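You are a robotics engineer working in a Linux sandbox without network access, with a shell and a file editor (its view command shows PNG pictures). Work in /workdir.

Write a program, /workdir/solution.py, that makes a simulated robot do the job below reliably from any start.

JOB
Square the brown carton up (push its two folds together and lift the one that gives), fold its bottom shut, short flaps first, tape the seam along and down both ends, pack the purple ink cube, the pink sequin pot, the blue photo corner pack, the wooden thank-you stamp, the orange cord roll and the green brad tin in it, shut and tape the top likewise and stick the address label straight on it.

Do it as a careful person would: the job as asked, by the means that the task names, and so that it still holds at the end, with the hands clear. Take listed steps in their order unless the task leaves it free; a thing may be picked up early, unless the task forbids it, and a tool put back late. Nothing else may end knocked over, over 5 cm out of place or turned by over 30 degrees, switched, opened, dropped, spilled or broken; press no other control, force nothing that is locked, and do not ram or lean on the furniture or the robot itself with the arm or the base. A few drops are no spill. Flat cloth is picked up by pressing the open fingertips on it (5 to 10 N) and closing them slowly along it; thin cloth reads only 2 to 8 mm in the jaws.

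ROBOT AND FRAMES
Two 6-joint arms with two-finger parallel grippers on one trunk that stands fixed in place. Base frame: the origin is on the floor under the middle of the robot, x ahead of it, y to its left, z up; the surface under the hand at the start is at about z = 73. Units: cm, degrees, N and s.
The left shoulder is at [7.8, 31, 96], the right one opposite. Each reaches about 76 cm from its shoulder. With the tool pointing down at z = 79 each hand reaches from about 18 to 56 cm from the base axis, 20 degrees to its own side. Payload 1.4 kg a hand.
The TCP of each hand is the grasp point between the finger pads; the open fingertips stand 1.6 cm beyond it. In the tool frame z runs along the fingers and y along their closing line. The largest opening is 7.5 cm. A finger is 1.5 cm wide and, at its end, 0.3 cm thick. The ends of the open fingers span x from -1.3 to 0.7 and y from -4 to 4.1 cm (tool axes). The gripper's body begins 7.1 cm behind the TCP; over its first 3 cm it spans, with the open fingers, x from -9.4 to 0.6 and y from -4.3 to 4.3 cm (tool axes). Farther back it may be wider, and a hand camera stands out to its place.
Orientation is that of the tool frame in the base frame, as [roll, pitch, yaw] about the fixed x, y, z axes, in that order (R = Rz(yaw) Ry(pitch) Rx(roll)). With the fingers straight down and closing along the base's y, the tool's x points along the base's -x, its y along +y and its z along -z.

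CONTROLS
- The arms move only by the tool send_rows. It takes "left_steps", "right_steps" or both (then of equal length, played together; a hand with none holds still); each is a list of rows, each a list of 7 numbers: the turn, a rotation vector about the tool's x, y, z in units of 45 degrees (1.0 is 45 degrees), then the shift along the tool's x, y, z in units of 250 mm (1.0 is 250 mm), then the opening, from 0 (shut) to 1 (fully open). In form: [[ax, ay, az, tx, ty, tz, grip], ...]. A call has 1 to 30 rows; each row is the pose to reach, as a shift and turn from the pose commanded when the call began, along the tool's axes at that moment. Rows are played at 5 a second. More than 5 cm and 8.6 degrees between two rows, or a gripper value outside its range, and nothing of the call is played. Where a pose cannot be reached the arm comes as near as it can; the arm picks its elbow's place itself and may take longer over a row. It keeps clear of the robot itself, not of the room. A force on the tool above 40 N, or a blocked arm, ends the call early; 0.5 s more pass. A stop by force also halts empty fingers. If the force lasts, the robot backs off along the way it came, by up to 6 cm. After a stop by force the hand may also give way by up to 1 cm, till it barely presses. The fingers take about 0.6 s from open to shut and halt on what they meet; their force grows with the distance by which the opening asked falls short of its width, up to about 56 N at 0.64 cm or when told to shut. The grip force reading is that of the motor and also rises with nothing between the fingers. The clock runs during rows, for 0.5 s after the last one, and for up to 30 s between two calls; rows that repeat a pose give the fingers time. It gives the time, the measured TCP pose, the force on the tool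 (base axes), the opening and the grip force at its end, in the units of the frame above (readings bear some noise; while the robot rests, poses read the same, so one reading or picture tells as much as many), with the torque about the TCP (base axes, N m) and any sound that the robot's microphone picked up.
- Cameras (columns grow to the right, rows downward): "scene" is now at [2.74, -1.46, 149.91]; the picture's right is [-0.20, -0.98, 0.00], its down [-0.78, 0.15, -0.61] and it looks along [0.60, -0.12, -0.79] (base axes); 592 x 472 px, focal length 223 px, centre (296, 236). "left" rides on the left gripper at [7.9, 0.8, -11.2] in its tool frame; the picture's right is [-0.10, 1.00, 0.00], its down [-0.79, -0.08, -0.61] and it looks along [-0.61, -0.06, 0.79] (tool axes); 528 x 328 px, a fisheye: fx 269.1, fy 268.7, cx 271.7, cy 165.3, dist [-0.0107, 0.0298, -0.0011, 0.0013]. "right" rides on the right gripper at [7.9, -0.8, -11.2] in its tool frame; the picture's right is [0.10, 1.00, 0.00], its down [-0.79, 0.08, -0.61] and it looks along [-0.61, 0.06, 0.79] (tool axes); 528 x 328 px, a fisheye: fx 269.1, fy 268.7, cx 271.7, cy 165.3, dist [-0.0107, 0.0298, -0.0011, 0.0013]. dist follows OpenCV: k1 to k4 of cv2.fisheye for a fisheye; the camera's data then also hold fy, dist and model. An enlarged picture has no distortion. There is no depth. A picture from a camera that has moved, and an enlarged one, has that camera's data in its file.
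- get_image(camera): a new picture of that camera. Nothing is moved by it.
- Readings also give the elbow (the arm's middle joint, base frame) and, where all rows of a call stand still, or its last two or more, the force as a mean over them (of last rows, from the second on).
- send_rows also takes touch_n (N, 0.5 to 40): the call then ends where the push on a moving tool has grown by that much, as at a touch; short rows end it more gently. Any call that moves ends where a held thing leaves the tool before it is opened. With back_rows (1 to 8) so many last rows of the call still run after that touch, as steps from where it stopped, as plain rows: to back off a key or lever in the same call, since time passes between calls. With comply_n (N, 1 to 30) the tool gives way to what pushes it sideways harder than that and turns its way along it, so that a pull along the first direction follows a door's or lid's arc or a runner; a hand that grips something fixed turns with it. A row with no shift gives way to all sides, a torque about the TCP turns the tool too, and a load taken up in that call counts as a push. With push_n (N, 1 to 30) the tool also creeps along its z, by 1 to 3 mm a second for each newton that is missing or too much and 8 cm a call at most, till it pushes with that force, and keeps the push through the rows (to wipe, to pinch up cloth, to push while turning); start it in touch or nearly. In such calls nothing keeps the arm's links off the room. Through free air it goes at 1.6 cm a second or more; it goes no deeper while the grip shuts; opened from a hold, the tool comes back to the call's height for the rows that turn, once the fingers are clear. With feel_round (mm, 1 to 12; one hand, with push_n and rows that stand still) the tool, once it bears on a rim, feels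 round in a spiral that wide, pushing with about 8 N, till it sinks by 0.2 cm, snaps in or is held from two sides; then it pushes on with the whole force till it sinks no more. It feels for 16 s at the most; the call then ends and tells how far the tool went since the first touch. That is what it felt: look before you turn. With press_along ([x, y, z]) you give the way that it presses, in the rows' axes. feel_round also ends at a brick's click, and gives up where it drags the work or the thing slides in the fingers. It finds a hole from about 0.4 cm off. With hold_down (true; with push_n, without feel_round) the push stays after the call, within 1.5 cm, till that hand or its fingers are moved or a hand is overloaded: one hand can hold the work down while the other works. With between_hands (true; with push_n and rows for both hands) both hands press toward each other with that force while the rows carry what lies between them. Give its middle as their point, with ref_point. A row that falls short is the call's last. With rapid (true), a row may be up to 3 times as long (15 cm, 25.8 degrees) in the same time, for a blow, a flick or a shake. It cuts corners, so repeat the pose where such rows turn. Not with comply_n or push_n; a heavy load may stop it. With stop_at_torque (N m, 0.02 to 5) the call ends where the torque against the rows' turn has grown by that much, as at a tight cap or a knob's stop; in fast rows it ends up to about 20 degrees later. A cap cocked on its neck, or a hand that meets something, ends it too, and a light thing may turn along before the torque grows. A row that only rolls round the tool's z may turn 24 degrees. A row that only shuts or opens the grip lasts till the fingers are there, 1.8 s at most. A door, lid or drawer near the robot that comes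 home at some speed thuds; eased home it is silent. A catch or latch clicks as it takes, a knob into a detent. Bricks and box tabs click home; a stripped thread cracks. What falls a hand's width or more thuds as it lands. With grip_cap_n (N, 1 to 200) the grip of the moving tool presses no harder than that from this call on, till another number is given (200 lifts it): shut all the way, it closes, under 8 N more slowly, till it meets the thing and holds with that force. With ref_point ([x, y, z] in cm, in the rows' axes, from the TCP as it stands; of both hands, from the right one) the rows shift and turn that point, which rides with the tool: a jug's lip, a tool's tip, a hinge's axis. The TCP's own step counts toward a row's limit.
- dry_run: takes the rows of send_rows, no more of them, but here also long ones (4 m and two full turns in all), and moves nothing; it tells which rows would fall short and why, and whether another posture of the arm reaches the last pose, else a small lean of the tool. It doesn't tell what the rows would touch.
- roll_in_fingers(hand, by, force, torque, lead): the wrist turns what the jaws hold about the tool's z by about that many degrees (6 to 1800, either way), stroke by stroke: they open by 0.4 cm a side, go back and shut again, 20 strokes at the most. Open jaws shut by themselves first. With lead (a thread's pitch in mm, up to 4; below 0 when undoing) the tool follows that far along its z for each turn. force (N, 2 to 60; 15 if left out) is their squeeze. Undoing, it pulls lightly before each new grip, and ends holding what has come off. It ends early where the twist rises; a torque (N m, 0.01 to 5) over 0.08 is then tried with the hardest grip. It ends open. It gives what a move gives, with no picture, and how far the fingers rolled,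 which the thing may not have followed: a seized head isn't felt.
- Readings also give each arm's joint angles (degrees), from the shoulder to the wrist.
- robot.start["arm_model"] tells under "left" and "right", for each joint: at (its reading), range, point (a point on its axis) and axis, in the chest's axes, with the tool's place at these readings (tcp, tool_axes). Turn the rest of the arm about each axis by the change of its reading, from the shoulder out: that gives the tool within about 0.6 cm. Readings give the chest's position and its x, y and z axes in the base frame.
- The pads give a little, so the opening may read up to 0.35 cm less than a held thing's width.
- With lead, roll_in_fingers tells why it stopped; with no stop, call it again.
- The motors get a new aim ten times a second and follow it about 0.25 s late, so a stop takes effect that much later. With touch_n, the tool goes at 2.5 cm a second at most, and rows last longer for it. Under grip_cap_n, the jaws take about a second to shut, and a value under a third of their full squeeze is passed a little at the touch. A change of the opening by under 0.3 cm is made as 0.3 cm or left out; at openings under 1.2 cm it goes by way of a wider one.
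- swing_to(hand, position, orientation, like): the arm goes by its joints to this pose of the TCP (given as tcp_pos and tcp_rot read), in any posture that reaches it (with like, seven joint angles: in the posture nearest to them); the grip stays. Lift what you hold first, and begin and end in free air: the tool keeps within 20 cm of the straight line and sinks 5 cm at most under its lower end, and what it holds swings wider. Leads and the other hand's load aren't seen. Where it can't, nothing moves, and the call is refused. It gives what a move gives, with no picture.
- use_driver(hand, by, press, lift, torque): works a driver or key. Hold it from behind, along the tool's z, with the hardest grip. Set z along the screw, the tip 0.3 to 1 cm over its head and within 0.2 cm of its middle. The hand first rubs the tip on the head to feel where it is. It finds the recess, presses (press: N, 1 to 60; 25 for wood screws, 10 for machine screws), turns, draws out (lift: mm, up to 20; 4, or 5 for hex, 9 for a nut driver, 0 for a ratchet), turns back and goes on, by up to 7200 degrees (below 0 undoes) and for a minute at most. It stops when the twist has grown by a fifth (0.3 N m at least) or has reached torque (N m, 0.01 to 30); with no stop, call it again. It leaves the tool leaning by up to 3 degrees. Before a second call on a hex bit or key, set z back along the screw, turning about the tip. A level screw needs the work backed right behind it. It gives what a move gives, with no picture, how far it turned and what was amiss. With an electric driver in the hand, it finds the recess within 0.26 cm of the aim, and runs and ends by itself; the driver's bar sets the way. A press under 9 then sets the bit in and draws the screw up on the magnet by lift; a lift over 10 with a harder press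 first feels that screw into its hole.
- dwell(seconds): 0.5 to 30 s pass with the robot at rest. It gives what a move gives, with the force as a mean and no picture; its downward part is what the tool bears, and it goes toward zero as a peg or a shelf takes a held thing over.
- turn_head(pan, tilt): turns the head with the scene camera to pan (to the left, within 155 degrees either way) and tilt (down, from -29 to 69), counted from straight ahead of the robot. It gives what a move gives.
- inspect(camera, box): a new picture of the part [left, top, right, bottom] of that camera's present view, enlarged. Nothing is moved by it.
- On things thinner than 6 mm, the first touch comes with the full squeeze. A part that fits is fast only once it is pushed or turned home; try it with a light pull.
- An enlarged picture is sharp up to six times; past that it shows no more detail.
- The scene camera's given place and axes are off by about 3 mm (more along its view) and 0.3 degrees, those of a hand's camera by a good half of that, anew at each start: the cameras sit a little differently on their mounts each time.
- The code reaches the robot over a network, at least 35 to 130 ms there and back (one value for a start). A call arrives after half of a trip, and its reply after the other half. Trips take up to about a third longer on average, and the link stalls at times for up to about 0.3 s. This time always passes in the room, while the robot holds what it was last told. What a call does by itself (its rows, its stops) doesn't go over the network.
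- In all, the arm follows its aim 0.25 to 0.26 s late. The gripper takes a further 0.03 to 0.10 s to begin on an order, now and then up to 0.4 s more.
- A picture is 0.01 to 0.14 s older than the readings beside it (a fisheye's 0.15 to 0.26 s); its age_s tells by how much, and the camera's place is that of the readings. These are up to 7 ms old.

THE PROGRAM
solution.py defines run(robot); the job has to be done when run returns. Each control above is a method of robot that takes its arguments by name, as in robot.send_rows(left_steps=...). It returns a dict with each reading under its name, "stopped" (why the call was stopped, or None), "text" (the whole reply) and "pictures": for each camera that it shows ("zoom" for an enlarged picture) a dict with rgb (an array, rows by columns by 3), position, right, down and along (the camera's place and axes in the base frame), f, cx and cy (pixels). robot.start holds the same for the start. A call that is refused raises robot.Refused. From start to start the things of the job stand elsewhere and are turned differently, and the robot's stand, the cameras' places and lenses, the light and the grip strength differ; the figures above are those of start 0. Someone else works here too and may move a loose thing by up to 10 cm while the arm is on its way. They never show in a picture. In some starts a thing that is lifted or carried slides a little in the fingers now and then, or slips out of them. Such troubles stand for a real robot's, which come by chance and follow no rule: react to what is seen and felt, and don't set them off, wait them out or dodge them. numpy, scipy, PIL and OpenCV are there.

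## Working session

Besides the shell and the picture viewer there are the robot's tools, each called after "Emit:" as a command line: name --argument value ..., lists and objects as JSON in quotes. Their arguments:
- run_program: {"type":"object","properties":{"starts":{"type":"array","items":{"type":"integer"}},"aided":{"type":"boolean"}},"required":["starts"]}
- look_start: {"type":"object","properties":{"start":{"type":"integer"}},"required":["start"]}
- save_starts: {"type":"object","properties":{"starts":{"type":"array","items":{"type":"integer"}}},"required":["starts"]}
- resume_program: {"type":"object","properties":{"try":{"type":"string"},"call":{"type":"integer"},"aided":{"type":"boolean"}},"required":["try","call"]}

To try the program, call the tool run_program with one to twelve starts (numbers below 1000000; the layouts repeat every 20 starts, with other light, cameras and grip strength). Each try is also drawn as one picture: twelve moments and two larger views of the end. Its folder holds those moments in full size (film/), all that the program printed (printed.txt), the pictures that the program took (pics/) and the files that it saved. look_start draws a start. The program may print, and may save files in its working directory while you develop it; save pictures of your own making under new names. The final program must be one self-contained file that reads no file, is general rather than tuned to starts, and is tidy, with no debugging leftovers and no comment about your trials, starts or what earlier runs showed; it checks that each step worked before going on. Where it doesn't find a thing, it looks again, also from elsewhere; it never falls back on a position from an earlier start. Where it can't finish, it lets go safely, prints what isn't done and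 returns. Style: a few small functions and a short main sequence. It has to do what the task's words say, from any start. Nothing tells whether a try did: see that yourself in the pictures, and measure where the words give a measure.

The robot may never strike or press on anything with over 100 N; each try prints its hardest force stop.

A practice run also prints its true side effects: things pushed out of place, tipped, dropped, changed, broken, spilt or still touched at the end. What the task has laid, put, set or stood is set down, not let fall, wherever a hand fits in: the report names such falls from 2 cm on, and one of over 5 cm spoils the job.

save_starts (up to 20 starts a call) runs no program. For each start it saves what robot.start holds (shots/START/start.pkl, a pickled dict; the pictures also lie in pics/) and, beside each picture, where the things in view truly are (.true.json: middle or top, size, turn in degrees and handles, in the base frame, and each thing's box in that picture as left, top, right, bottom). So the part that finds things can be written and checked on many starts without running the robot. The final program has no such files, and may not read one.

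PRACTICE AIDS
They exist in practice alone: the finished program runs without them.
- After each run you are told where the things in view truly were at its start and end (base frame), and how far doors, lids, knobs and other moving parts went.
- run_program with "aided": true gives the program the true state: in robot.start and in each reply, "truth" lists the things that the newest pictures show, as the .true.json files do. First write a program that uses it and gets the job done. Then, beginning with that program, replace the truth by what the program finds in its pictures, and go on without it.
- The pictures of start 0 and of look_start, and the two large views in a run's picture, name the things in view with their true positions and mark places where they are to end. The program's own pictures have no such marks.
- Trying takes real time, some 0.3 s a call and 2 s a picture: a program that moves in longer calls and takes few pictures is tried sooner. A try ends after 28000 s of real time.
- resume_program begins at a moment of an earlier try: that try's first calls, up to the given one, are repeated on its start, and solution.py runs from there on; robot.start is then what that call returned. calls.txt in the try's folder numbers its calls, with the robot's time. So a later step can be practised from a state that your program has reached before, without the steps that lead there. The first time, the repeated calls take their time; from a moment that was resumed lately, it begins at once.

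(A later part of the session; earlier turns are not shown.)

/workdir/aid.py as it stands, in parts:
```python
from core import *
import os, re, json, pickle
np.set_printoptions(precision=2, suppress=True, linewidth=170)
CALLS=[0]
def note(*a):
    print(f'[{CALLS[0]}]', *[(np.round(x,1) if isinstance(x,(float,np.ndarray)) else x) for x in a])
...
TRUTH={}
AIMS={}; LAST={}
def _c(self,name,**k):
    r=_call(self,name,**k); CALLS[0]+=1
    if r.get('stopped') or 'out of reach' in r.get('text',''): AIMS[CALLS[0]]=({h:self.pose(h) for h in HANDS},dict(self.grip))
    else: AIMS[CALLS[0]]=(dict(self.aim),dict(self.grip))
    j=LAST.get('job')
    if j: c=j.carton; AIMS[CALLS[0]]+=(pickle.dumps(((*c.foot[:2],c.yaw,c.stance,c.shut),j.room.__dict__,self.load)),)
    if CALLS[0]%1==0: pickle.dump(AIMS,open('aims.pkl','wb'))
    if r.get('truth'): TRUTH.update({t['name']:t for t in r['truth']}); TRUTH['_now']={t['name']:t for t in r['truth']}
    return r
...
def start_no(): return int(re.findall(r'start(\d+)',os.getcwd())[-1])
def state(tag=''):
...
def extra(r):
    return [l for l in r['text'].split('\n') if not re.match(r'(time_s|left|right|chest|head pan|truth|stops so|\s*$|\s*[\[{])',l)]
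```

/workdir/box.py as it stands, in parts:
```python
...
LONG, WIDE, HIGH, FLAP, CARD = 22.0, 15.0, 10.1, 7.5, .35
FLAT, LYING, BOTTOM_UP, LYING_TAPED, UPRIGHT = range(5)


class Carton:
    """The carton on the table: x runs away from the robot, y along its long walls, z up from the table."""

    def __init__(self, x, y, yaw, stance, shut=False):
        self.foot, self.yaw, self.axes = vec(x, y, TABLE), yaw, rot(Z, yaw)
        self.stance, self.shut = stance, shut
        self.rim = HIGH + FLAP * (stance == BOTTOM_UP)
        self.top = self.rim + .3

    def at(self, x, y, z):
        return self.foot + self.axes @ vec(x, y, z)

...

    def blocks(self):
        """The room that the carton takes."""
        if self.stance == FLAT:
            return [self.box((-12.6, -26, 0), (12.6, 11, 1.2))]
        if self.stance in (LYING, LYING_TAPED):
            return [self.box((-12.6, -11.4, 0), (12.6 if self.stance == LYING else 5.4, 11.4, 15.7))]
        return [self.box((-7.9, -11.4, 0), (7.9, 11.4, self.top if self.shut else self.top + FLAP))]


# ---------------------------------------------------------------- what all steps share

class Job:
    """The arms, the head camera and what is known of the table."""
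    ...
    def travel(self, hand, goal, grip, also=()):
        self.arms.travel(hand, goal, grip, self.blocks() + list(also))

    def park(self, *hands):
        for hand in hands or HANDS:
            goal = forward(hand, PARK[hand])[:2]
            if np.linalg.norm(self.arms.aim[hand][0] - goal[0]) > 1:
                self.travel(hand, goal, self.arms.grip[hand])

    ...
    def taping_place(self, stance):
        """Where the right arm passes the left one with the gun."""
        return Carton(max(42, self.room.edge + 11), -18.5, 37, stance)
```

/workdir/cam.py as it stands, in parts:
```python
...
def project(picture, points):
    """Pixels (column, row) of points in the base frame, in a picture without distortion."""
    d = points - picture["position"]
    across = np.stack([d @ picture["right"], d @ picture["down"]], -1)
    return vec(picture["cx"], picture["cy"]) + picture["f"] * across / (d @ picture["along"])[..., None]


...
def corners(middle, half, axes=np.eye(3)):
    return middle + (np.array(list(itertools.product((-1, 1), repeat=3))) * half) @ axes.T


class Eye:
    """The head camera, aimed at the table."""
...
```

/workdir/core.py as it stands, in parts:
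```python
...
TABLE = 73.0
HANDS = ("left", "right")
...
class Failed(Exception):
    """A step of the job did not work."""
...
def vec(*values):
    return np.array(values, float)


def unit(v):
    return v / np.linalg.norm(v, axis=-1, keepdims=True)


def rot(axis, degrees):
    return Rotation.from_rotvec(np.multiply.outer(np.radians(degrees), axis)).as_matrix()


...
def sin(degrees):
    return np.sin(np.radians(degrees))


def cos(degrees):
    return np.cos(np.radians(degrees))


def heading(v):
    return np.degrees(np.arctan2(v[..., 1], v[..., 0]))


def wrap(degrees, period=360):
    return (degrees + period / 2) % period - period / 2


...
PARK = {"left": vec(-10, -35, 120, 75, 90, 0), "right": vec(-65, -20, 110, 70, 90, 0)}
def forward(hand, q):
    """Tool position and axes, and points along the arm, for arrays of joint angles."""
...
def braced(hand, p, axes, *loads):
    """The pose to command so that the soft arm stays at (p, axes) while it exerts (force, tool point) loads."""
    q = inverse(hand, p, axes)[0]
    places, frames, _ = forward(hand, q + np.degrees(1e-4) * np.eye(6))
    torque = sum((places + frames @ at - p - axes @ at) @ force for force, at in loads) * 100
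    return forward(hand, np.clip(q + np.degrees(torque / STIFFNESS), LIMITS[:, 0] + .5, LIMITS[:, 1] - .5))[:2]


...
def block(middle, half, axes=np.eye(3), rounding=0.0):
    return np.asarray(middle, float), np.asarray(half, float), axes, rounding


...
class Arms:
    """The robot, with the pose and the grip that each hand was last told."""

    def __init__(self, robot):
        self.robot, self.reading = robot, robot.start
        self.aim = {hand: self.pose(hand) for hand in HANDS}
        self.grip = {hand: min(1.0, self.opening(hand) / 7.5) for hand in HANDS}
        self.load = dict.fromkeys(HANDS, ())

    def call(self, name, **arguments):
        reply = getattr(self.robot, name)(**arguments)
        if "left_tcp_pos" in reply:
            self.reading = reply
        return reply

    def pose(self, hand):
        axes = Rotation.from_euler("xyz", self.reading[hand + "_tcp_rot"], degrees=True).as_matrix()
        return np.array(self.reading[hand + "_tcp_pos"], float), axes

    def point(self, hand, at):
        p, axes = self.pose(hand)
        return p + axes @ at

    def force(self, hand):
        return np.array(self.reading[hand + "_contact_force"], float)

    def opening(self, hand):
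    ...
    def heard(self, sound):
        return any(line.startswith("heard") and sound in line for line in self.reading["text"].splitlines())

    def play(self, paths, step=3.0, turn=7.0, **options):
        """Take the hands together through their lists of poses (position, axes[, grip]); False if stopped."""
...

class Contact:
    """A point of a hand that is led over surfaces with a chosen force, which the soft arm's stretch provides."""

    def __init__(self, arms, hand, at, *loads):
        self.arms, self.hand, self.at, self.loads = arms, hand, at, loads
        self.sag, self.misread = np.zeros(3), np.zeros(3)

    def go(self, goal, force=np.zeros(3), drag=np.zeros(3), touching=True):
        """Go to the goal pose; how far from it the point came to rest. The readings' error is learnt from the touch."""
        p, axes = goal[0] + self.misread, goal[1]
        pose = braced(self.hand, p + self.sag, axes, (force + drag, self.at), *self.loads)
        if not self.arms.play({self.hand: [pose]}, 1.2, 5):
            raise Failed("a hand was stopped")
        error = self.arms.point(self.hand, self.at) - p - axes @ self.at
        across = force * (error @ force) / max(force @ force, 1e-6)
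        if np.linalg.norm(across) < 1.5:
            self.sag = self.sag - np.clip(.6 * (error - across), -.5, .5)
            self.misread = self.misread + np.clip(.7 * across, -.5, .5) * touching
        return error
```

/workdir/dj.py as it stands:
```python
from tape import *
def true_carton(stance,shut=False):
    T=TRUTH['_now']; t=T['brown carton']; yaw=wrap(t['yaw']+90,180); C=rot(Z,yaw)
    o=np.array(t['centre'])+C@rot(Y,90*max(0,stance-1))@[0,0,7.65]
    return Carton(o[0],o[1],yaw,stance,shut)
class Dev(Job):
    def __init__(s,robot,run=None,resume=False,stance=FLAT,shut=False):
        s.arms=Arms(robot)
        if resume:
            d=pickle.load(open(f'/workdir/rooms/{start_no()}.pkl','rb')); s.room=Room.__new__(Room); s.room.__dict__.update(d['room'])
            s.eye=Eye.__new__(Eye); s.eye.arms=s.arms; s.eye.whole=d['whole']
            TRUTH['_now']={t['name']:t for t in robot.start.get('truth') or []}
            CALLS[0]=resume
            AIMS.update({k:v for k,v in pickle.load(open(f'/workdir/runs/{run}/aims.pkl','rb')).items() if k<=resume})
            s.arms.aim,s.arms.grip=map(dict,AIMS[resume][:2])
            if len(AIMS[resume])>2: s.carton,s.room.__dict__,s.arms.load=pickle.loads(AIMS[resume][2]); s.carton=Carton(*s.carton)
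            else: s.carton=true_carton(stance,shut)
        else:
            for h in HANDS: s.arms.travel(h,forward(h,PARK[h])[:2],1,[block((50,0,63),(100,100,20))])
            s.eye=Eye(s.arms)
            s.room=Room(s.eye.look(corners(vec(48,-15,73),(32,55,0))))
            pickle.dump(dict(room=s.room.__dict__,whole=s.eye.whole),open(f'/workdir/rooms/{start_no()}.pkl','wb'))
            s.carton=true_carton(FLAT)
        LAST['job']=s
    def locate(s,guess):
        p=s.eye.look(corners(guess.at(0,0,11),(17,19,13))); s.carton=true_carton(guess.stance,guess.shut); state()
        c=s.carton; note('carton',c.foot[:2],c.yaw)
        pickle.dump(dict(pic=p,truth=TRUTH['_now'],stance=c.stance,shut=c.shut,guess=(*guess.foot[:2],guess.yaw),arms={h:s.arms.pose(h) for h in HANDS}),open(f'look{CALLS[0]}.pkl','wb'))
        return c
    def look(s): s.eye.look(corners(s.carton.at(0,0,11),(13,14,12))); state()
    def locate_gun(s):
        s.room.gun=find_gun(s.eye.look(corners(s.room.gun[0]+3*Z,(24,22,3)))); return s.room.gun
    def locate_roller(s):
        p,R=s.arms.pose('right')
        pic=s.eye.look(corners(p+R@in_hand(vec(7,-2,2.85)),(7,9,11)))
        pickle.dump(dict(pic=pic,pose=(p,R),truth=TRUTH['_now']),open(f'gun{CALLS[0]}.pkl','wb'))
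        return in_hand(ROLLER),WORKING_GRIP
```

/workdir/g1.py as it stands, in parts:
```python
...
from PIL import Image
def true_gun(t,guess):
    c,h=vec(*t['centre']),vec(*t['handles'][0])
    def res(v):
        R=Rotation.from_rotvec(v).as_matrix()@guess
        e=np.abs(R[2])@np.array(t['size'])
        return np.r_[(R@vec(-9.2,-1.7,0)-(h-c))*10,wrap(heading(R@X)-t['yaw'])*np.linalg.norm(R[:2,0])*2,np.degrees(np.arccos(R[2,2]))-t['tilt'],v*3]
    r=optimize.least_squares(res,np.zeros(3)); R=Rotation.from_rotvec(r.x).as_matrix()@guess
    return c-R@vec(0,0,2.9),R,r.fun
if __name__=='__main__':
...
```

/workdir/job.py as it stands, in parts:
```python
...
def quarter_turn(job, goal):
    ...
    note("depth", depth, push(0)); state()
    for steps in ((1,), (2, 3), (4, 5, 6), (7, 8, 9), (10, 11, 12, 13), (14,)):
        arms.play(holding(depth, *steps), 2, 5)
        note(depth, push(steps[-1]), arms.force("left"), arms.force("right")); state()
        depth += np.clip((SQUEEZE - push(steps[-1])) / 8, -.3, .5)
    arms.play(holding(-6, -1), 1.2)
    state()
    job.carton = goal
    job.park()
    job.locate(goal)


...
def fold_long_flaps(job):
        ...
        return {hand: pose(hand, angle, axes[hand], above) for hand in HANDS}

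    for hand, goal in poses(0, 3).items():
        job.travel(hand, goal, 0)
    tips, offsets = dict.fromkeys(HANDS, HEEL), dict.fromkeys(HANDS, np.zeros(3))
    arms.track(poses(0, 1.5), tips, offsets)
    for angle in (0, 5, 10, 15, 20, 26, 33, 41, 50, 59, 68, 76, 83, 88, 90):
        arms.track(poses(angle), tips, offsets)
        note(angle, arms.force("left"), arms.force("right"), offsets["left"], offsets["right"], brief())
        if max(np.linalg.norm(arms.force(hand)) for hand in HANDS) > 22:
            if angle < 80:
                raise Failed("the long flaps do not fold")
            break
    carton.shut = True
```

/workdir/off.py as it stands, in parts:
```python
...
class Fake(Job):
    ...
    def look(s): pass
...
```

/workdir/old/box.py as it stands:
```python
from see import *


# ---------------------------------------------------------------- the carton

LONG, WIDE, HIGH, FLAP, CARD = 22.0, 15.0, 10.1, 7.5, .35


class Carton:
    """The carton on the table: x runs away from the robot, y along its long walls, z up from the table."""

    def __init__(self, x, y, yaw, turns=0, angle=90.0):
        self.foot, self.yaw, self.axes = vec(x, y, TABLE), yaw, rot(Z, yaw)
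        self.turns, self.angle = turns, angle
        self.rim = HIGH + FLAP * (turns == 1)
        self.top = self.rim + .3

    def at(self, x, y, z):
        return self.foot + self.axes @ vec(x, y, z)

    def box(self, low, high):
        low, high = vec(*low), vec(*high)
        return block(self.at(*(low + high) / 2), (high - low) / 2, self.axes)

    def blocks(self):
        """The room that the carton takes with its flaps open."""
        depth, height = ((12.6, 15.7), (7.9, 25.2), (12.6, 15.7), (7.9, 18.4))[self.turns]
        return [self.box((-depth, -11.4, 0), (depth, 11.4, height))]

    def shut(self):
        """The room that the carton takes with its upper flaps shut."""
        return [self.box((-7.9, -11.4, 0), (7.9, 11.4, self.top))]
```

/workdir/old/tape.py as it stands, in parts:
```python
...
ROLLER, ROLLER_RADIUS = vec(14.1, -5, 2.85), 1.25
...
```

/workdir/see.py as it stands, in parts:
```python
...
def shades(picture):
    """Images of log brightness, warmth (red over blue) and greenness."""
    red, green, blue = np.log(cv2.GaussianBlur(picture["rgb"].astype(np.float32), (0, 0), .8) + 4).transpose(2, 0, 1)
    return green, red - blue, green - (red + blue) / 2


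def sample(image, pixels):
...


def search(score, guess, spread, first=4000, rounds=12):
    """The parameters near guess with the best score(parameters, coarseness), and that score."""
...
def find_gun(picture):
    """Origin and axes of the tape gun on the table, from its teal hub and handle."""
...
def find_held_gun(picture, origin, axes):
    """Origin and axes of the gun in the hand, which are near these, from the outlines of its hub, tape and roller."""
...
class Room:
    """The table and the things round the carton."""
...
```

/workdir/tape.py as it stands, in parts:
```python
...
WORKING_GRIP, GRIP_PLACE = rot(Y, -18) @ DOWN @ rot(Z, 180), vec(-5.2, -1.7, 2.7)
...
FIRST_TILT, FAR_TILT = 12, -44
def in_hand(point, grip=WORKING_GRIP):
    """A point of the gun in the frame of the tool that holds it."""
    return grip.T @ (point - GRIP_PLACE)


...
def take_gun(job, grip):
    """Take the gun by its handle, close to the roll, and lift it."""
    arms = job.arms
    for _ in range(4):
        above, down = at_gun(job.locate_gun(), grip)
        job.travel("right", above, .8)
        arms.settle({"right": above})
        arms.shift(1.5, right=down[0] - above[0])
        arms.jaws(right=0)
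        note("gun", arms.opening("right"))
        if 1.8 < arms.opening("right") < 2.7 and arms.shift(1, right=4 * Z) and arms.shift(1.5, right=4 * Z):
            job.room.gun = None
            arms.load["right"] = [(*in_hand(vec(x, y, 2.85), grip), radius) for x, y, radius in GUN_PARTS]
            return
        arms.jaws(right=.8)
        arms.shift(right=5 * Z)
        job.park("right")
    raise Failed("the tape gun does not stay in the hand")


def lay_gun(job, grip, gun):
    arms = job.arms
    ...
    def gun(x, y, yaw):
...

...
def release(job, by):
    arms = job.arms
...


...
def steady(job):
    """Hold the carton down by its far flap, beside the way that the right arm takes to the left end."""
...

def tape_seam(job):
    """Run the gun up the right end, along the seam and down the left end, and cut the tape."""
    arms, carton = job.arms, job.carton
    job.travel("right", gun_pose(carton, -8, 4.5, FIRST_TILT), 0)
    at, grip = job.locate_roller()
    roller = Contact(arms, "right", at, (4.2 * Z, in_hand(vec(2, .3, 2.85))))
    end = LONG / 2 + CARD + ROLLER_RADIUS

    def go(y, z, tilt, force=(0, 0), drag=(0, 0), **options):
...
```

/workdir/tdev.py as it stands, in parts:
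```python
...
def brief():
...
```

View /tmp/m.png

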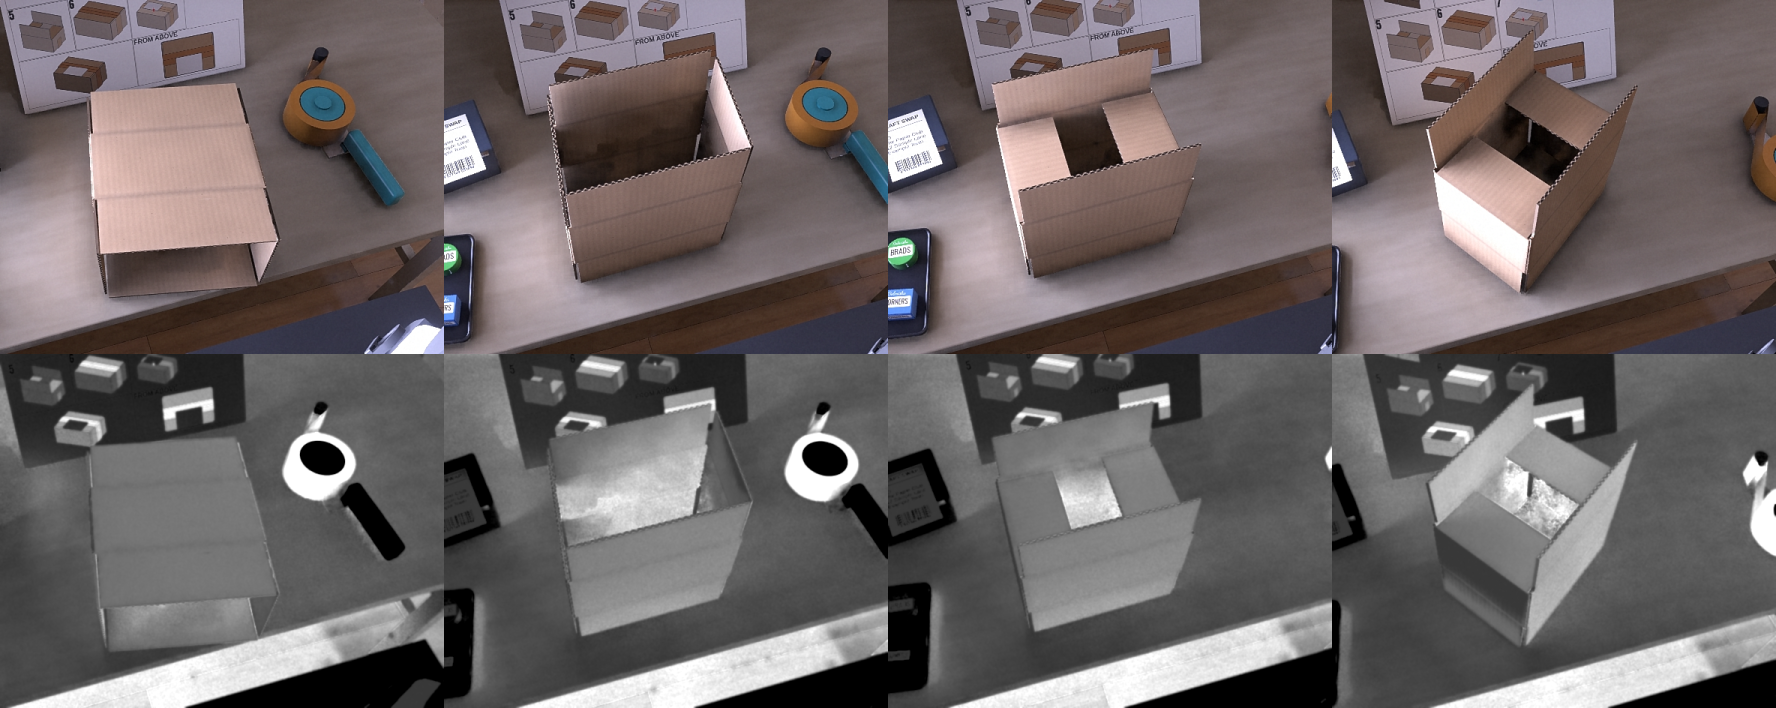

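```bash
cd /workdir && python3 - <<'E'
s=open('box.py').read()
s=s.replace('''    def __init__(self, x, y, yaw, stance, shut=False):
        self.foot, self.yaw, self.axes = vec(x, y, TABLE), yaw, rot(Z, yaw)
        self.stance, self.shut = stance, shut
''','''    def __init__(self, x, y, yaw, stance, flaps=OPEN, skew=0.0):
        self.foot, self.yaw, self.axes = vec(x, y, TABLE), yaw, rot(Z, yaw)
        self.stance, self.flaps, self.skew, self.shut = stance, vec(*flaps), skew, min(flaps) > 60
''')
s=s.replace('''range(5)
''','''range(5)
OPEN, HALF_SHUT, SHUT = (0, 0, 0, 0), (0, 0, 90, 90), (90, 90, 90, 90)
''')
s=s.replace('''# ---------------------------------------------------------------- what all''','''def panels(stance, shapes):
    """Corners of the four walls and their flaps, hinge first, for rows of (x, y, yaw, skew, four flap angles)."""
    outward, reach = vec(-X, X, Y, -Y), vec(WIDE, WIDE, LONG, LONG)[:, None] / 2 + CARD
    along = np.cross(Z, outward) * (reach[::-1] - .2)
    low = FLAP if stance in (LYING, BOTTOM_UP) else .2
    rim = np.broadcast_to(outward * reach + (low + HIGH) * Z, (len(shapes), 4, 3))
    flaps = FLAP * (cos(shapes[:, 4:, None]) * Z - sin(shapes[:, 4:, None]) * outward)
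    quads = np.concatenate([np.stack([rim - along, rim + along, rim + along + way, rim - along + way], 2)
                            for way in (-(low + HIGH) * Z, flaps)], 1)
    quads[..., 1] += quads[..., 0] * sin(shapes[:, 3, None, None])
    if stance in (LYING, LYING_TAPED):
        quads = (quads - (low + HIGH / 2) * Z) @ rot(Y, 90) + (WIDE / 2 + CARD) * Z
    return quads @ rot(Z, -shapes[:, 2])[:, None] + (shapes[:, :3] * (1, 1, 0) + TABLE * Z)[:, None, None]


def in_sight(eye, points, quads):
    """Which points are hidden from the eye by none of the quadrangles."""
    sides = np.stack(np.broadcast_arrays((quads[:, 1] - quads[:, 0]), quads[:, 3] - quads[:, 0], unit(points - eye)[:, None]), -1)
    u, v, depth = np.moveaxis((np.linalg.pinv(sides) @ (points[:, None] - quads[:, 0])[..., None])[..., 0], -1, 0)
    return ~((np.abs(u - .5) < .51) & (np.abs(v - .5) < .51) & (depth > .7)).any(1)


def find_carton(picture, guess, reach=12):
    """The squared carton near the guess, with its flap angles, and how well its edges fit the picture."""
    light, warmth, _ = shades(picture)
    eye, shape = picture["position"], vec(*guess.foot[:2], guess.yaw, 0, *guess.flaps)
    edges = [(panel, side, (side + 1) % 4, t) for panel in range(8) for side in range(4)
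             if side or panel > 3 and guess.flaps[panel - 4] > 45
             for t in np.linspace(.12, .88, 4 if side % 2 else 9 - panel % 4 // 2 * 3)]

    def outline(shapes, chosen):
        quads, (panel, first, last) = panels(guess.stance, shapes), chosen[:, :3].T.astype(int)
        ways = quads[:, panel, last] - quads[:, panel, first]
        return quads[:, panel, first] + ways * chosen[:, 3:], ways

    for band, spread, count in ((1.6, (reach, reach, 3 * reach, 0, 0, 0, 0, 0), 3000), (.9, (1, 1, 4, 8, 20, 20, 20, 20), 1000)):
        chosen = np.array(edges)
        chosen = chosen[in_sight(eye, outline(shape[None], chosen)[0][0], panels(guess.stance, shape[None])[0])]

        def score(shapes, coarseness):
            points, ways = outline(shapes, chosen)
            across = unit(np.cross(ways, points - eye)) * band * coarseness
            pixels = [project(picture, points + s * across) for s in (-1, 1)]
            steps = [(sample(image, pixels[0]) - sample(image, pixels[1])) / size for image, size in ((light, .5), (warmth, .15))]
            return np.tanh(np.hypot(*steps)).mean(1) - np.abs(shapes[:, 3:] - (0, *guess.flaps)).sum(1) * 3e-4

        shape, fit = search(score, shape, spread, count, 16)
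    return Carton(*shape[:3], guess.stance, shape[4:], shape[3]), fit


# ---------------------------------------------------------------- what all''')
open('box.py','w').write(s)
E
cat > c2.py <<'E'
from aid import *
from box import *
import glob,sys,time
from PIL import Image
def truec(T,stance):
    t=T['brown carton']; yaw=wrap(t['yaw']+90,180); C=rot(Z,yaw)
    o=np.array(t['centre'])+C@rot(Y,90*max(0,stance-1))@[0,0,7.65]
    return vec(o[0],o[1],yaw)
rows=[]; rng=np.random.default_rng(1)
for f in [a for a in sys.argv[1:] if a.endswith('pkl')]:
    d=pickle.load(open(f,'rb')); p=d['pic']; T=d['truth']
    flaps=d.get('flaps') or (HALF_SHUT if int(re.findall(r'look(\d+)',f)[0])>100 else OPEN)
    t=truec(T,d['stance']) if 'brown carton' in T else vec(*d['guess'])
    g=Carton(*(t+rng.uniform(-1,1,3)*(7,7,15)*('-n' not in sys.argv)),d['stance'],flaps)
    t0=time.time(); c,fit=find_carton(p,g)
    print(f,'err',vec(*c.foot[:2],c.yaw)-t,'skew',round(c.skew,1),c.flaps.round(),'fit',round(fit,2),'t',round(time.time()-t0,1),' '.join(f"{''.join(w[0] for w in k.split()[2:])}={v['now']:.0f}" for k,v in T.items() if 'carton' in k and 'now' in v))
    im=p['rgb'].copy()
    for q in panels(c.stance,vec(*c.foot[:2],c.yaw,c.skew,*c.flaps)[None])[0]:
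        cv2.polylines(im,[(project(p,q)*16).astype(np.int32)],True,(0,255,0),1,cv2.LINE_AA,4)
    rows.append(im)
while len(rows)%4: rows.append(rows[0]*0)
im=np.concatenate([np.concatenate(rows[i:i+4],1) for i in range(0,len(rows),4)],0); Image.fromarray(cv2.resize(im,None,fx=.7,fy=.7,interpolation=cv2.INTER_AREA)).save('/tmp/m.png')
E
python3 c2.py runs/076_start1/look*.pkl
```

```text
runs/076_start1/look101.pkl err [-0.31 -0.44 -0.39] skew -0.9 [ 4. -4. 88. 98.] fit 0.75 t 0.7 rw=89 rbf=90 fbf=1 lw=89 rtf=0
runs/076_start1/look109.pkl err [-0.42 -0.42  0.73] skew -2.0 [ 0. -4. 87. 96.] fit 0.87 t 0.5 fbf=-1 ftf=1 rbf=90
runs/076_start1/look46.pkl err [-0.29  0.16  0.21] skew 1.9 [-4.  7.  3.  0.] fit 0.78 t 0.4 rbf=0 rw=93 bbf=0 bw=87 rtf=0
runs/076_start1/look58.pkl err [-0.51 -1.21  0.84] skew -6.4 [ 6. -5.  2.  4.] fit 0.84 t 0.5 rbf=0 rw=84 fbf=1 lbf=1 rtf=0
```

View /tmp/m.png

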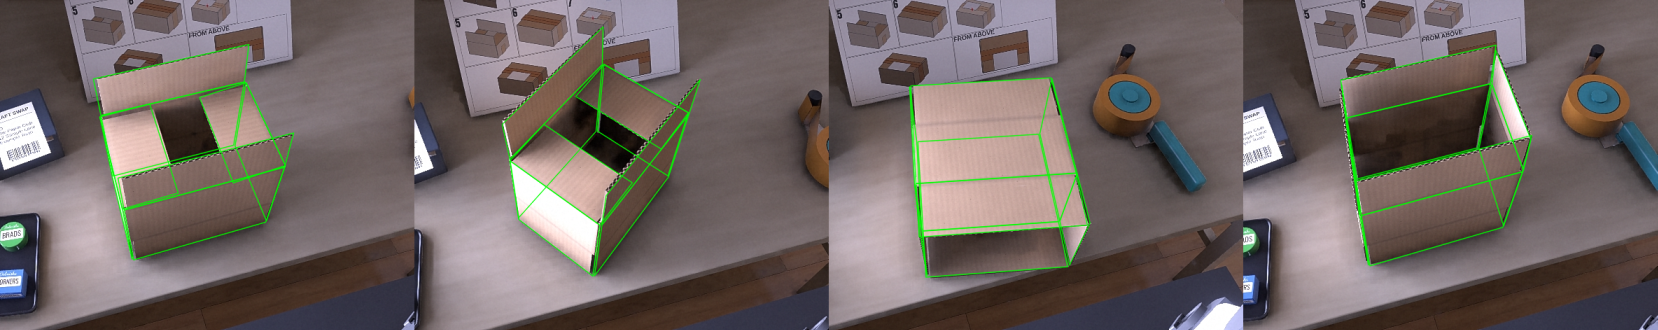

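```bash
cd /workdir && python3 - <<'E'
s=open('core.py').read()
s=s[:s.index('\n\nclass Contact')]
open('core.py','w').write(s)

s=open('box.py').read()
s=s.replace('''    def at(self, x, y, z):''','''    def folded(self, flaps):
        return Carton(*self.foot[:2], self.yaw, self.stance, flaps, self.skew)

    def at(self, x, y, z):''')
s=s.replace('''    def blocks(self):
        return self.room.blocks() + self.carton.blocks()
''','''    def __init__(self, robot):
        self.arms = Arms(robot)
        for hand in HANDS:
            self.arms.travel(hand, forward(hand, PARK[hand])[:2], 1, [block((50, 0, TABLE - 10), (100, 100, 20))])
        self.eye = Eye(self.arms)
        self.room = Room(self.eye.look(corners(vec(48, -15, TABLE), (32, 55, 0))))
        (x, y, yaw), _ = self.room.flat
        self.carton = Carton(*(vec(x, y, 0) + WIDE / 2 * rot(Z, yaw) @ Y)[:2], yaw, FLAT)

    def locate(self, guess, reach=12):
        """Find the squared carton near where it is thought to be."""
        picture = self.eye.look(corners(guess.at(0, 0, 11), (11 + reach / 2, 13 + reach / 2, 13)))
        self.carton, fit = find_carton(picture, guess, reach)
        seen(self, picture, guess, fit)
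        return self.carton

    def locate_gun(self):
        self.room.gun = find_gun(self.eye.look(corners(self.room.gun[0] + 3 * Z, (24, 22, 3))))
        return self.room.gun

    def blocks(self):
        return self.room.blocks() + self.carton.blocks()
''')
s=s.replace("-18.5, 37, stance)","-18.5, 37, stance, HALF_SHUT)")
open('box.py','w').write(s)

s=open('job.py').read()
s=s.replace('''    job.park()
    job.locate(carton)''','''    job.park()
    job.locate(carton.folded(HALF_SHUT))''').replace("    carton.shut = True","    job.carton = carton.folded(SHUT)")
s=s.replace('''        note(angle, arms.force("left"), arms.force("right"), offsets["left"], offsets["right"], brief())\n''','')
open('job.py','w').write(s)

s=open('tape.py').read()
s=s.replace('''    job.park("right")


def gun_pose''','''    job.park("right")
    job.locate(job.carton, 2)


def gun_pose''')
s=s[:s.index('def tape_seam')]+'''class Roller:
    """The gun's roller, led along the seam with a chosen force, which the soft arm's stretch provides."""

    def __init__(self, job):
        self.job, self.arms = job, job.arms
        self.at, self.grip, self.sag, self.rips = in_hand(ROLLER), WORKING_GRIP, np.zeros(3), 0

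    def look(self):
        """See where the gun truly is, for the wrist's readings are some degrees off."""
        p, axes = self.arms.pose("right")
        gun_axes = axes @ self.grip.T
        origin = p + axes @ self.at - gun_axes @ ROLLER
        picture = self.job.eye.look(corners(origin + gun_axes @ vec(7, -1, 2.85), (11, 9, 6), gun_axes))
        try:
            origin, gun_axes = find_held_gun(picture, origin, gun_axes)
        finally:
            seen_gun(self, picture, origin, gun_axes)
        self.at, self.grip = (origin + gun_axes @ ROLLER - p) @ axes, gun_axes.T @ axes

    def go(self, y, z, tilt, push=(0, 0), drag=(0, 0)):
        """Go to y and z over the seam; how far from there the roller came to rest, in the carton's axes."""
        arms, carton = self.arms, self.job.carton
        p, axes = gun_pose(carton, y, z, tilt, self.at, self.grip)
        push, drag = carton.axes @ vec(0, *push), carton.axes @ vec(0, *drag)
        pose = braced("right", p + self.sag, axes, (push + drag, self.at), (4.2 * Z, in_hand(vec(2, .3, 2.85))))
        if not arms.play({"right": [pose]}, 1.2, 5):
            raise Failed("the tape gun was stopped")
        error = arms.point("right", self.at) - p - axes @ self.at
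        across = push * (error @ push) / max(push @ push, 1e-6)
        if np.linalg.norm(across) < 1.5:
            self.sag = self.sag - np.clip(.6 * (error - across), -.5, .5)
        self.rips += arms.heard("rip")
        note(round(y, 1), round(z, 1), "err", error @ carton.axes, "true", true_roller(self), "F", ((arms.force("right") + 4.2 * Z) @ carton.axes).round(), *extra(arms.reading), brief()[:32])
        return error @ carton.axes


def tape_seam(job):
    """Run the gun up the right end, along the seam and down the left end, and cut the tape."""
    roller, end = Roller(job), LONG / 2 + CARD + ROLLER_RADIUS
    job.travel("right", gun_pose(job.carton, -14.5, 3, FIRST_TILT), 0)
    roller.go(-15, 2, FIRST_TILT)
    roller.look()
    for y, push in ((-15, 0), (-14, 0), (-end, 2), (-end, 5), (-end, 7)):
        roller.go(y, -5.2, FIRST_TILT, (push, 0))
    for z in np.arange(-4.5, -.4, .8):
        roller.go(-end, z, FIRST_TILT, (7, 0))
    for y, z, push in ((-end, 0, (2, 0)), (-end, 2.6, (0, 0)), (-10.3, 2.6, (0, 0)), (-10.3, 1.25, (0, -3)), (-10.3, 1.25, (0, -8))):
        roller.go(y, z, FIRST_TILT, push)
    roller.look()
    for y in np.arange(-9, -1, 1.4):
        roller.go(y, 1.25, FIRST_TILT, (0, -8), (1.2, 0))
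    roller.look()
    release(job, job.carton.axes @ vec(0, 6, 5))
    steady(job)
    job.locate(job.carton, 2)
    for y in np.arange(-.6, 10.5, 1.2):
        roller.go(y, 1.25, np.interp(y, (-2, 10), (FIRST_TILT, FAR_TILT)), (0, -8), (1.2, 0))
    roller.look()
    for y, z, push in ((10.8, 1.25, (0, -2)), (11.5, 2.2, (0, 0)), (14, 2, (0, 0)), (14, -.7, (0, 0)), (end, -.7, (-3, 0)), (end, -.7, (-6, 0))):
        roller.go(y, z, FAR_TILT, push)
    for z in np.arange(-1.4, -5.1, -.7):
        roller.go(end, z, FAR_TILT, (-6, 0))
    roller.look()
    for tilt in range(FAR_TILT + 4, -20, 4):
        roller.go(end, z, tilt, (-6, 0))
'''
open('tape.py','w').write(s)

s=open('aid.py').read()
s=s.replace("(*c.foot[:2],c.yaw,c.stance,c.shut)","(*c.foot[:2],c.yaw,c.stance,c.flaps,c.skew)")
s=s.replace("    if j: c=","    if j and hasattr(j,'carton'): c=")
s+='''def true_gun(t,guess):
    c,h=vec(*t['centre']),vec(*t['handles'][0])
    def res(v):
        R=Rotation.from_rotvec(v).as_matrix()@guess
        return np.r_[(R@vec(-9.2,-1.7,0)-(h-c))*10,wrap(heading(R@X)-t['yaw'])*np.linalg.norm(R[:2,0])*2,np.degrees(np.arccos(R[2,2]))-t['tilt'],v*3]
    R=Rotation.from_rotvec(optimize.least_squares(res,np.zeros(3)).x).as_matrix()@guess
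    return c-R@vec(0,0,2.9),R
'''
open('aid.py','w').write(s)

open('dj.py','w').write('''from tape import *
def true_carton(stance):
    T=TRUTH['_now']; t=T['brown carton']; yaw=wrap(t['yaw']+90,180); C=rot(Z,yaw)
    o=np.array(t['centre'])+C@rot(Y,90*max(0,stance-1))@[0,0,7.65]
    return Carton(o[0],o[1],yaw,stance)
def seen(job,picture,guess,fit):
    c=job.carton; T=TRUTH.get('_now',{}); e=''
    if 'brown carton' in T: t=true_carton(c.stance); e=vec(*(c.foot-t.foot)[:2],c.yaw-t.yaw); state()
    note('carton',c.foot[:2],c.yaw,'skew',c.skew,c.flaps.round(),'fit',fit*100,'moved',vec(*(c.foot-guess.foot)[:2],c.yaw-guess.yaw),'err',e)
    pickle.dump(dict(pic=picture,truth=T,stance=c.stance,flaps=tuple(guess.flaps),guess=(*guess.foot[:2],guess.yaw)),open(f'look{CALLS[0]}.pkl','wb'))
def true_roller(r):
    T=TRUTH.get('_now',{})
    if 'teal tape gun' not in T or 'brown carton' not in T: return ''
    o,R=true_gun(T['teal tape gun'],r.arms.pose('right')[1]@r.grip.T); c=true_carton(r.job.carton.stance)
    return (o+R@ROLLER-c.at(0,0,c.top))@c.axes
def seen_gun(r,picture,origin,axes):
    c=r.job.carton; note('roller seen',(origin+axes@ROLLER-c.at(0,0,c.top))@c.axes,'true',true_roller(r))
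    pickle.dump(dict(pic=picture,pose=r.arms.pose('right'),truth=TRUTH.get('_now')),open(f'gun{CALLS[0]}.pkl','wb'))
class Dev(Job):
    def __init__(s,robot,run=None,resume=False):
        LAST['job']=s
        if resume:
            s.arms=Arms(robot)
            d=pickle.load(open(f'/workdir/rooms/{start_no()}.pkl','rb')); s.room=Room.__new__(Room)
            s.eye=Eye.__new__(Eye); s.eye.arms=s.arms; s.eye.whole=d['whole']
            TRUTH['_now']={t['name']:t for t in robot.start.get('truth') or []}
            CALLS[0]=resume
            AIMS.update({k:v for k,v in pickle.load(open(glob.glob(f'/workdir/runs/{run}_*/aims.pkl')[0],'rb')).items() if k<=resume})
            s.arms.aim,s.arms.grip=map(dict,AIMS[resume][:2])
            c,s.room.__dict__,s.arms.load=pickle.loads(AIMS[resume][2])
            s.carton=Carton(*c) if len(c)>5 else Carton(*c[:4],SHUT if c[4] else OPEN)
        else:
            Job.__init__(s,robot)
            pickle.dump(dict(room=s.room.__dict__,whole=s.eye.whole),open(f'/workdir/rooms/{start_no()}.pkl','wb'))
    def look(s): s.eye.look(corners(s.carton.at(0,0,11),(13,14,12))); state()
''')
s=open('aid.py').read().replace("import os, re,","import glob, os, re,"); open('aid.py','w').write(s)
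E
cat > t1.py <<'E'
from tdev import *
def run(robot):
    job=Dev(robot,'076',139); job.locate(job.carton,2)
    take_gun(job,WORKING_GRIP); note('GUN')
    tape_seam(job); job.look()
E
./mk.sh t1.py
```

```text
(no output)
```

Emit:
resume_program --try "076_start1" --call 139 --aided true

```text
start 1: the program crashed; ended at 357 s after 55 calls; force stops 0; side effects: swap carton back bottom is still touched; swap gun is still touched; picture: runs/077_start1/film.png
truly, at the start (base frame, cm): brown carton middle [41.7, -12.7, 73.2], turned -106.0 degrees; purple ink cube middle [35.2, 30.9, 74.6], turned -102.0 degrees; brown carton inside top [37.4, -11.5, 80.8], turned -106.0 degrees; pink sequin pot middle [34.1, 23.4, 74.8], turned -97.0 degrees; blue photo corner pack middle [33.0, 15.9, 74.7], turned -101.0 degrees; wooden thank-you stamp middle [42.7, 29.8, 74.7], turned -96.0 degrees; orange cord roll middle [41.6, 22.3, 74.9], turned -100.0 degrees; green brad tin middle [40.5, 14.8, 74.5], turned -95.0 degrees; address label middle [55.6, 11.2, 80.5], turned -80.0 degrees; brown carton left bottom flap middle [34.5, -7.0, 73.8], turned to 0.0 degrees (shut 90.0, open 0.0); brown carton front bottom flap middle [33.2, -10.2, 73.2], turned to 0.0 degrees (shut 90.0, open 0.0); brown carton left wall middle [42.7, -9.3, 73.8], turned to 2.0 degrees (shut 90.0, open 0.0); brown carton back bottom flap middle [29.0, -24.6, 74.1], turned to 0.0 degrees (shut 90.0, open 0.0); supplies tray middle [37.9, 22.8, 73.5], turned -98.0 degrees; brown carton back wall middle [37.5, -27.1, 74.1], turned to 178.0 degrees (shut 90.0, open 0.0); brown carton left top flap middle [50.8, -11.7, 73.8], turned to 0.0 degrees (shut 90.0, open 0.0)
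truly, at the end (base frame, cm): brown carton middle [29.0, -13.0, 85.6], turned -57.0 degrees; purple ink cube middle [35.2, 30.9, 74.6], turned -102.0 degrees; brown carton inside top [35.4, -8.8, 90.1], turned -57.0 degrees; pink sequin pot middle [34.1, 23.4, 74.8], turned -97.0 degrees; blue photo corner pack middle [33.0, 15.9, 74.7], turned -101.0 degrees; wooden thank-you stamp middle [42.7, 29.8, 74.7], turned -96.0 degrees; orange cord roll middle [41.6, 22.3, 74.9], turned -100.0 degrees; green brad tin middle [40.5, 14.8, 74.5], turned -95.0 degrees; address label middle [55.6, 11.2, 80.5], turned -80.0 degrees; brown carton right bottom flap middle [39.8, -15.2, 90.3], turned to 90.3 degrees (shut 90.0, open 0.0); brown carton back bottom flap middle [39.0, -7.2, 90.7], turned to 90.3 degrees (shut 90.0, open 0.0); teal tape gun middle [29.6, -11.4, 104.7], turned -46.0 degrees; brown carton back wall middle [42.2, -5.1, 85.6], turned to 92.6 degrees (shut 90.0, open 0.0); brown carton right wall middle [41.7, -18.4, 85.6], turned to 87.4 degrees (shut 90.0, open 0.0); brown carton front bottom flap middle [32.2, -10.9, 90.7], turned to 90.1 degrees (shut 90.0, open 0.0); brown carton left bottom flap middle [31.4, -3.0, 90.3], turned to 90.0 degrees (shut 90.0, open 0.0)
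truly, parts that move: brown carton left bottom flap turns from 90 (shut) to 0 (open) degrees: 0 at the start, 0 to 148.2 on the way, 90 at the end; brown carton front bottom flap turns from 90 (shut) to 0 (open) degrees: 0 at the start, -0.6 to 90.4 on the way, 90.1 at the end; brown carton left wall turns from 90 (shut) to 0 (open) degrees: 2 at the start, 2 to 135 on the way, 89 at the end; brown carton back bottom flap turns from 90 (shut) to 0 (open) degrees: 0 at the start, -19.2 to 90.4 on the way, 90.3 at the end; brown carton back wall turns from 90 (shut) to 0 (open) degrees: 178 at the start, 45 to 178 on the way, 92.6 at the end; brown carton left top flap turns from 90 (shut) to 0 (open) degrees: 0 at the start, 0 to 0 on the way, -0 at the end; brown carton front top flap turns from 90 (shut) to 0 (open) degrees: 0 at the start, -0.8 to 6.6 on the way, 5.1 at the end; window handle turns from 0 (shut) to 90 (open) degrees: 0 at the start, 0 to 0 on the way, 0 at the end
[29.5, -14.0, 85.6] -55.0 90 b90 f90
[180] press 7.0 [-0.   1.  -2.4] [ 0.  -0.6  0.9] [ 1.7 -0.5 12.1] C[29.5, -14.0, 85.6] -55.0 90 b90 f90
[181] press 11.1 [-0.1  1.6 -3.7] [-0.  -0.5  0.7] [-1.9  1.7 15.1] C[29.5, -14.0, 85.6] -55.0 90 b90 f90
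[182] press 13.2 [-0.1  2.  -4.4] [-0.  -0.5  0.6] [-0.3  1.1 18. ] C[29.5, -14.0, 85.6] -55.0 90 b90 f90
[183]  C[29.5, -14.0, 85.6] yaw-55 tilt90 rbf=90 bbf=90 fbf=90 lbf=90 w 89.0
[183] carton [ 46.1 -19.6] 64.5 skew -1.0 [78. 94. 83. 98.] fit 45.1 moved [ 4.2 -1.3 23.4] err [ 10.4 -10.   29.5]
[184] -0.6 1.2 err [-1.4  1.7 -1.8] true [  2.1 -13.4  -1.3] F [-0.  2. -2.] C[29.5, -14.0, 85.6] -55.0 90 b9
[185] 0.6 1.2 err [-1.6  0.8 -1.8] true [  1.7 -13.2  -1.4] F [-1. -4.  0.] C[29.5, -14.0, 85.6] -55.0 90 b9
[186] 1.8 1.2 err [-2.   0.1 -1.8] true [  1.  -13.4  -1.2] F [-2. -5.  2.] C[29.5, -14.0, 85.6] -55.0 90 b9
[187] 3.0 1.2 err [-2.4 -0.8 -1.8] true [  0.6 -13.4  -1.1] F [-1. -6.  1.] C[29.5, -14.0, 85.6] -55.0 90 b9
[188] 4.2 1.2 err [-2.7 -1.5 -1.6] true [  0.1 -13.4  -0.8] F [-3. -6.  1.] C[29.5, -14.0, 85.6] -55.0 90 b9
[189] 5.4 1.2 err [-3.  -1.9 -1.3] true [ -0.5 -13.4  -0.3] F [-1. -8.  3.] C[29.3, -13.7, 85.6] -55.0 90 b9
[190] 6.6 1.2 err [-3.1 -1.  -1.4] true [ -3.2 -13.2   0.1] F [-2. -7.  5.] C[29.0, -13.0, 85.6] -57.0 90 b9
[191] 7.8 1.2 err [-2.9 -0.9 -1.7] true [ -5.7 -12.7   0.5] F [-2. -7.  6.] C[29.0, -13.0, 85.6] -57.0 90 b9
[192] 9.0 1.2 err [-2.5 -0.8 -1.5] true [ -7.  -11.9   1.3] F [-2. -6.  6.] C[29.0, -13.0, 85.6] -57.0 90 b9
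[193] 10.2 1.2 err [ 0.9  1.1 -1. ] true [-6.1 -7.3  1.4] F [-1.  0.  8.] C[29.0, -13.0, 85.6] -57.0 90 b9
[194] held gun [-0.  -2.  -2.3  1.3 -9.7 -2.3] 24.4
[194] roller seen [ 0.9 11.3  0.2] true [-6.1 -7.3  1.4]
Traceback (most recent call last):
  File "solution.py", line 1245, in run
    tape_seam(job); job.look()
    ~~~~~~~~~^^^^^
  File "solution.py", line 1195, in tape_seam
    roller.look()
    ~~~~~~~~~~~^^
  File "solution.py", line 1152, in look
    origin, gun_axes = find_held_gun(picture, origin, gun_axes)
                       ~~~~~~~~~~~~~^^^^^^^^^^^^^^^^^^^^^^^^^^^
  File "solution.py", line 482, in find_held_gun
    raise Failed("the tape gun is not seen in the hand")
<run_path>.Failed: the tape gun is not seen in the hand
```

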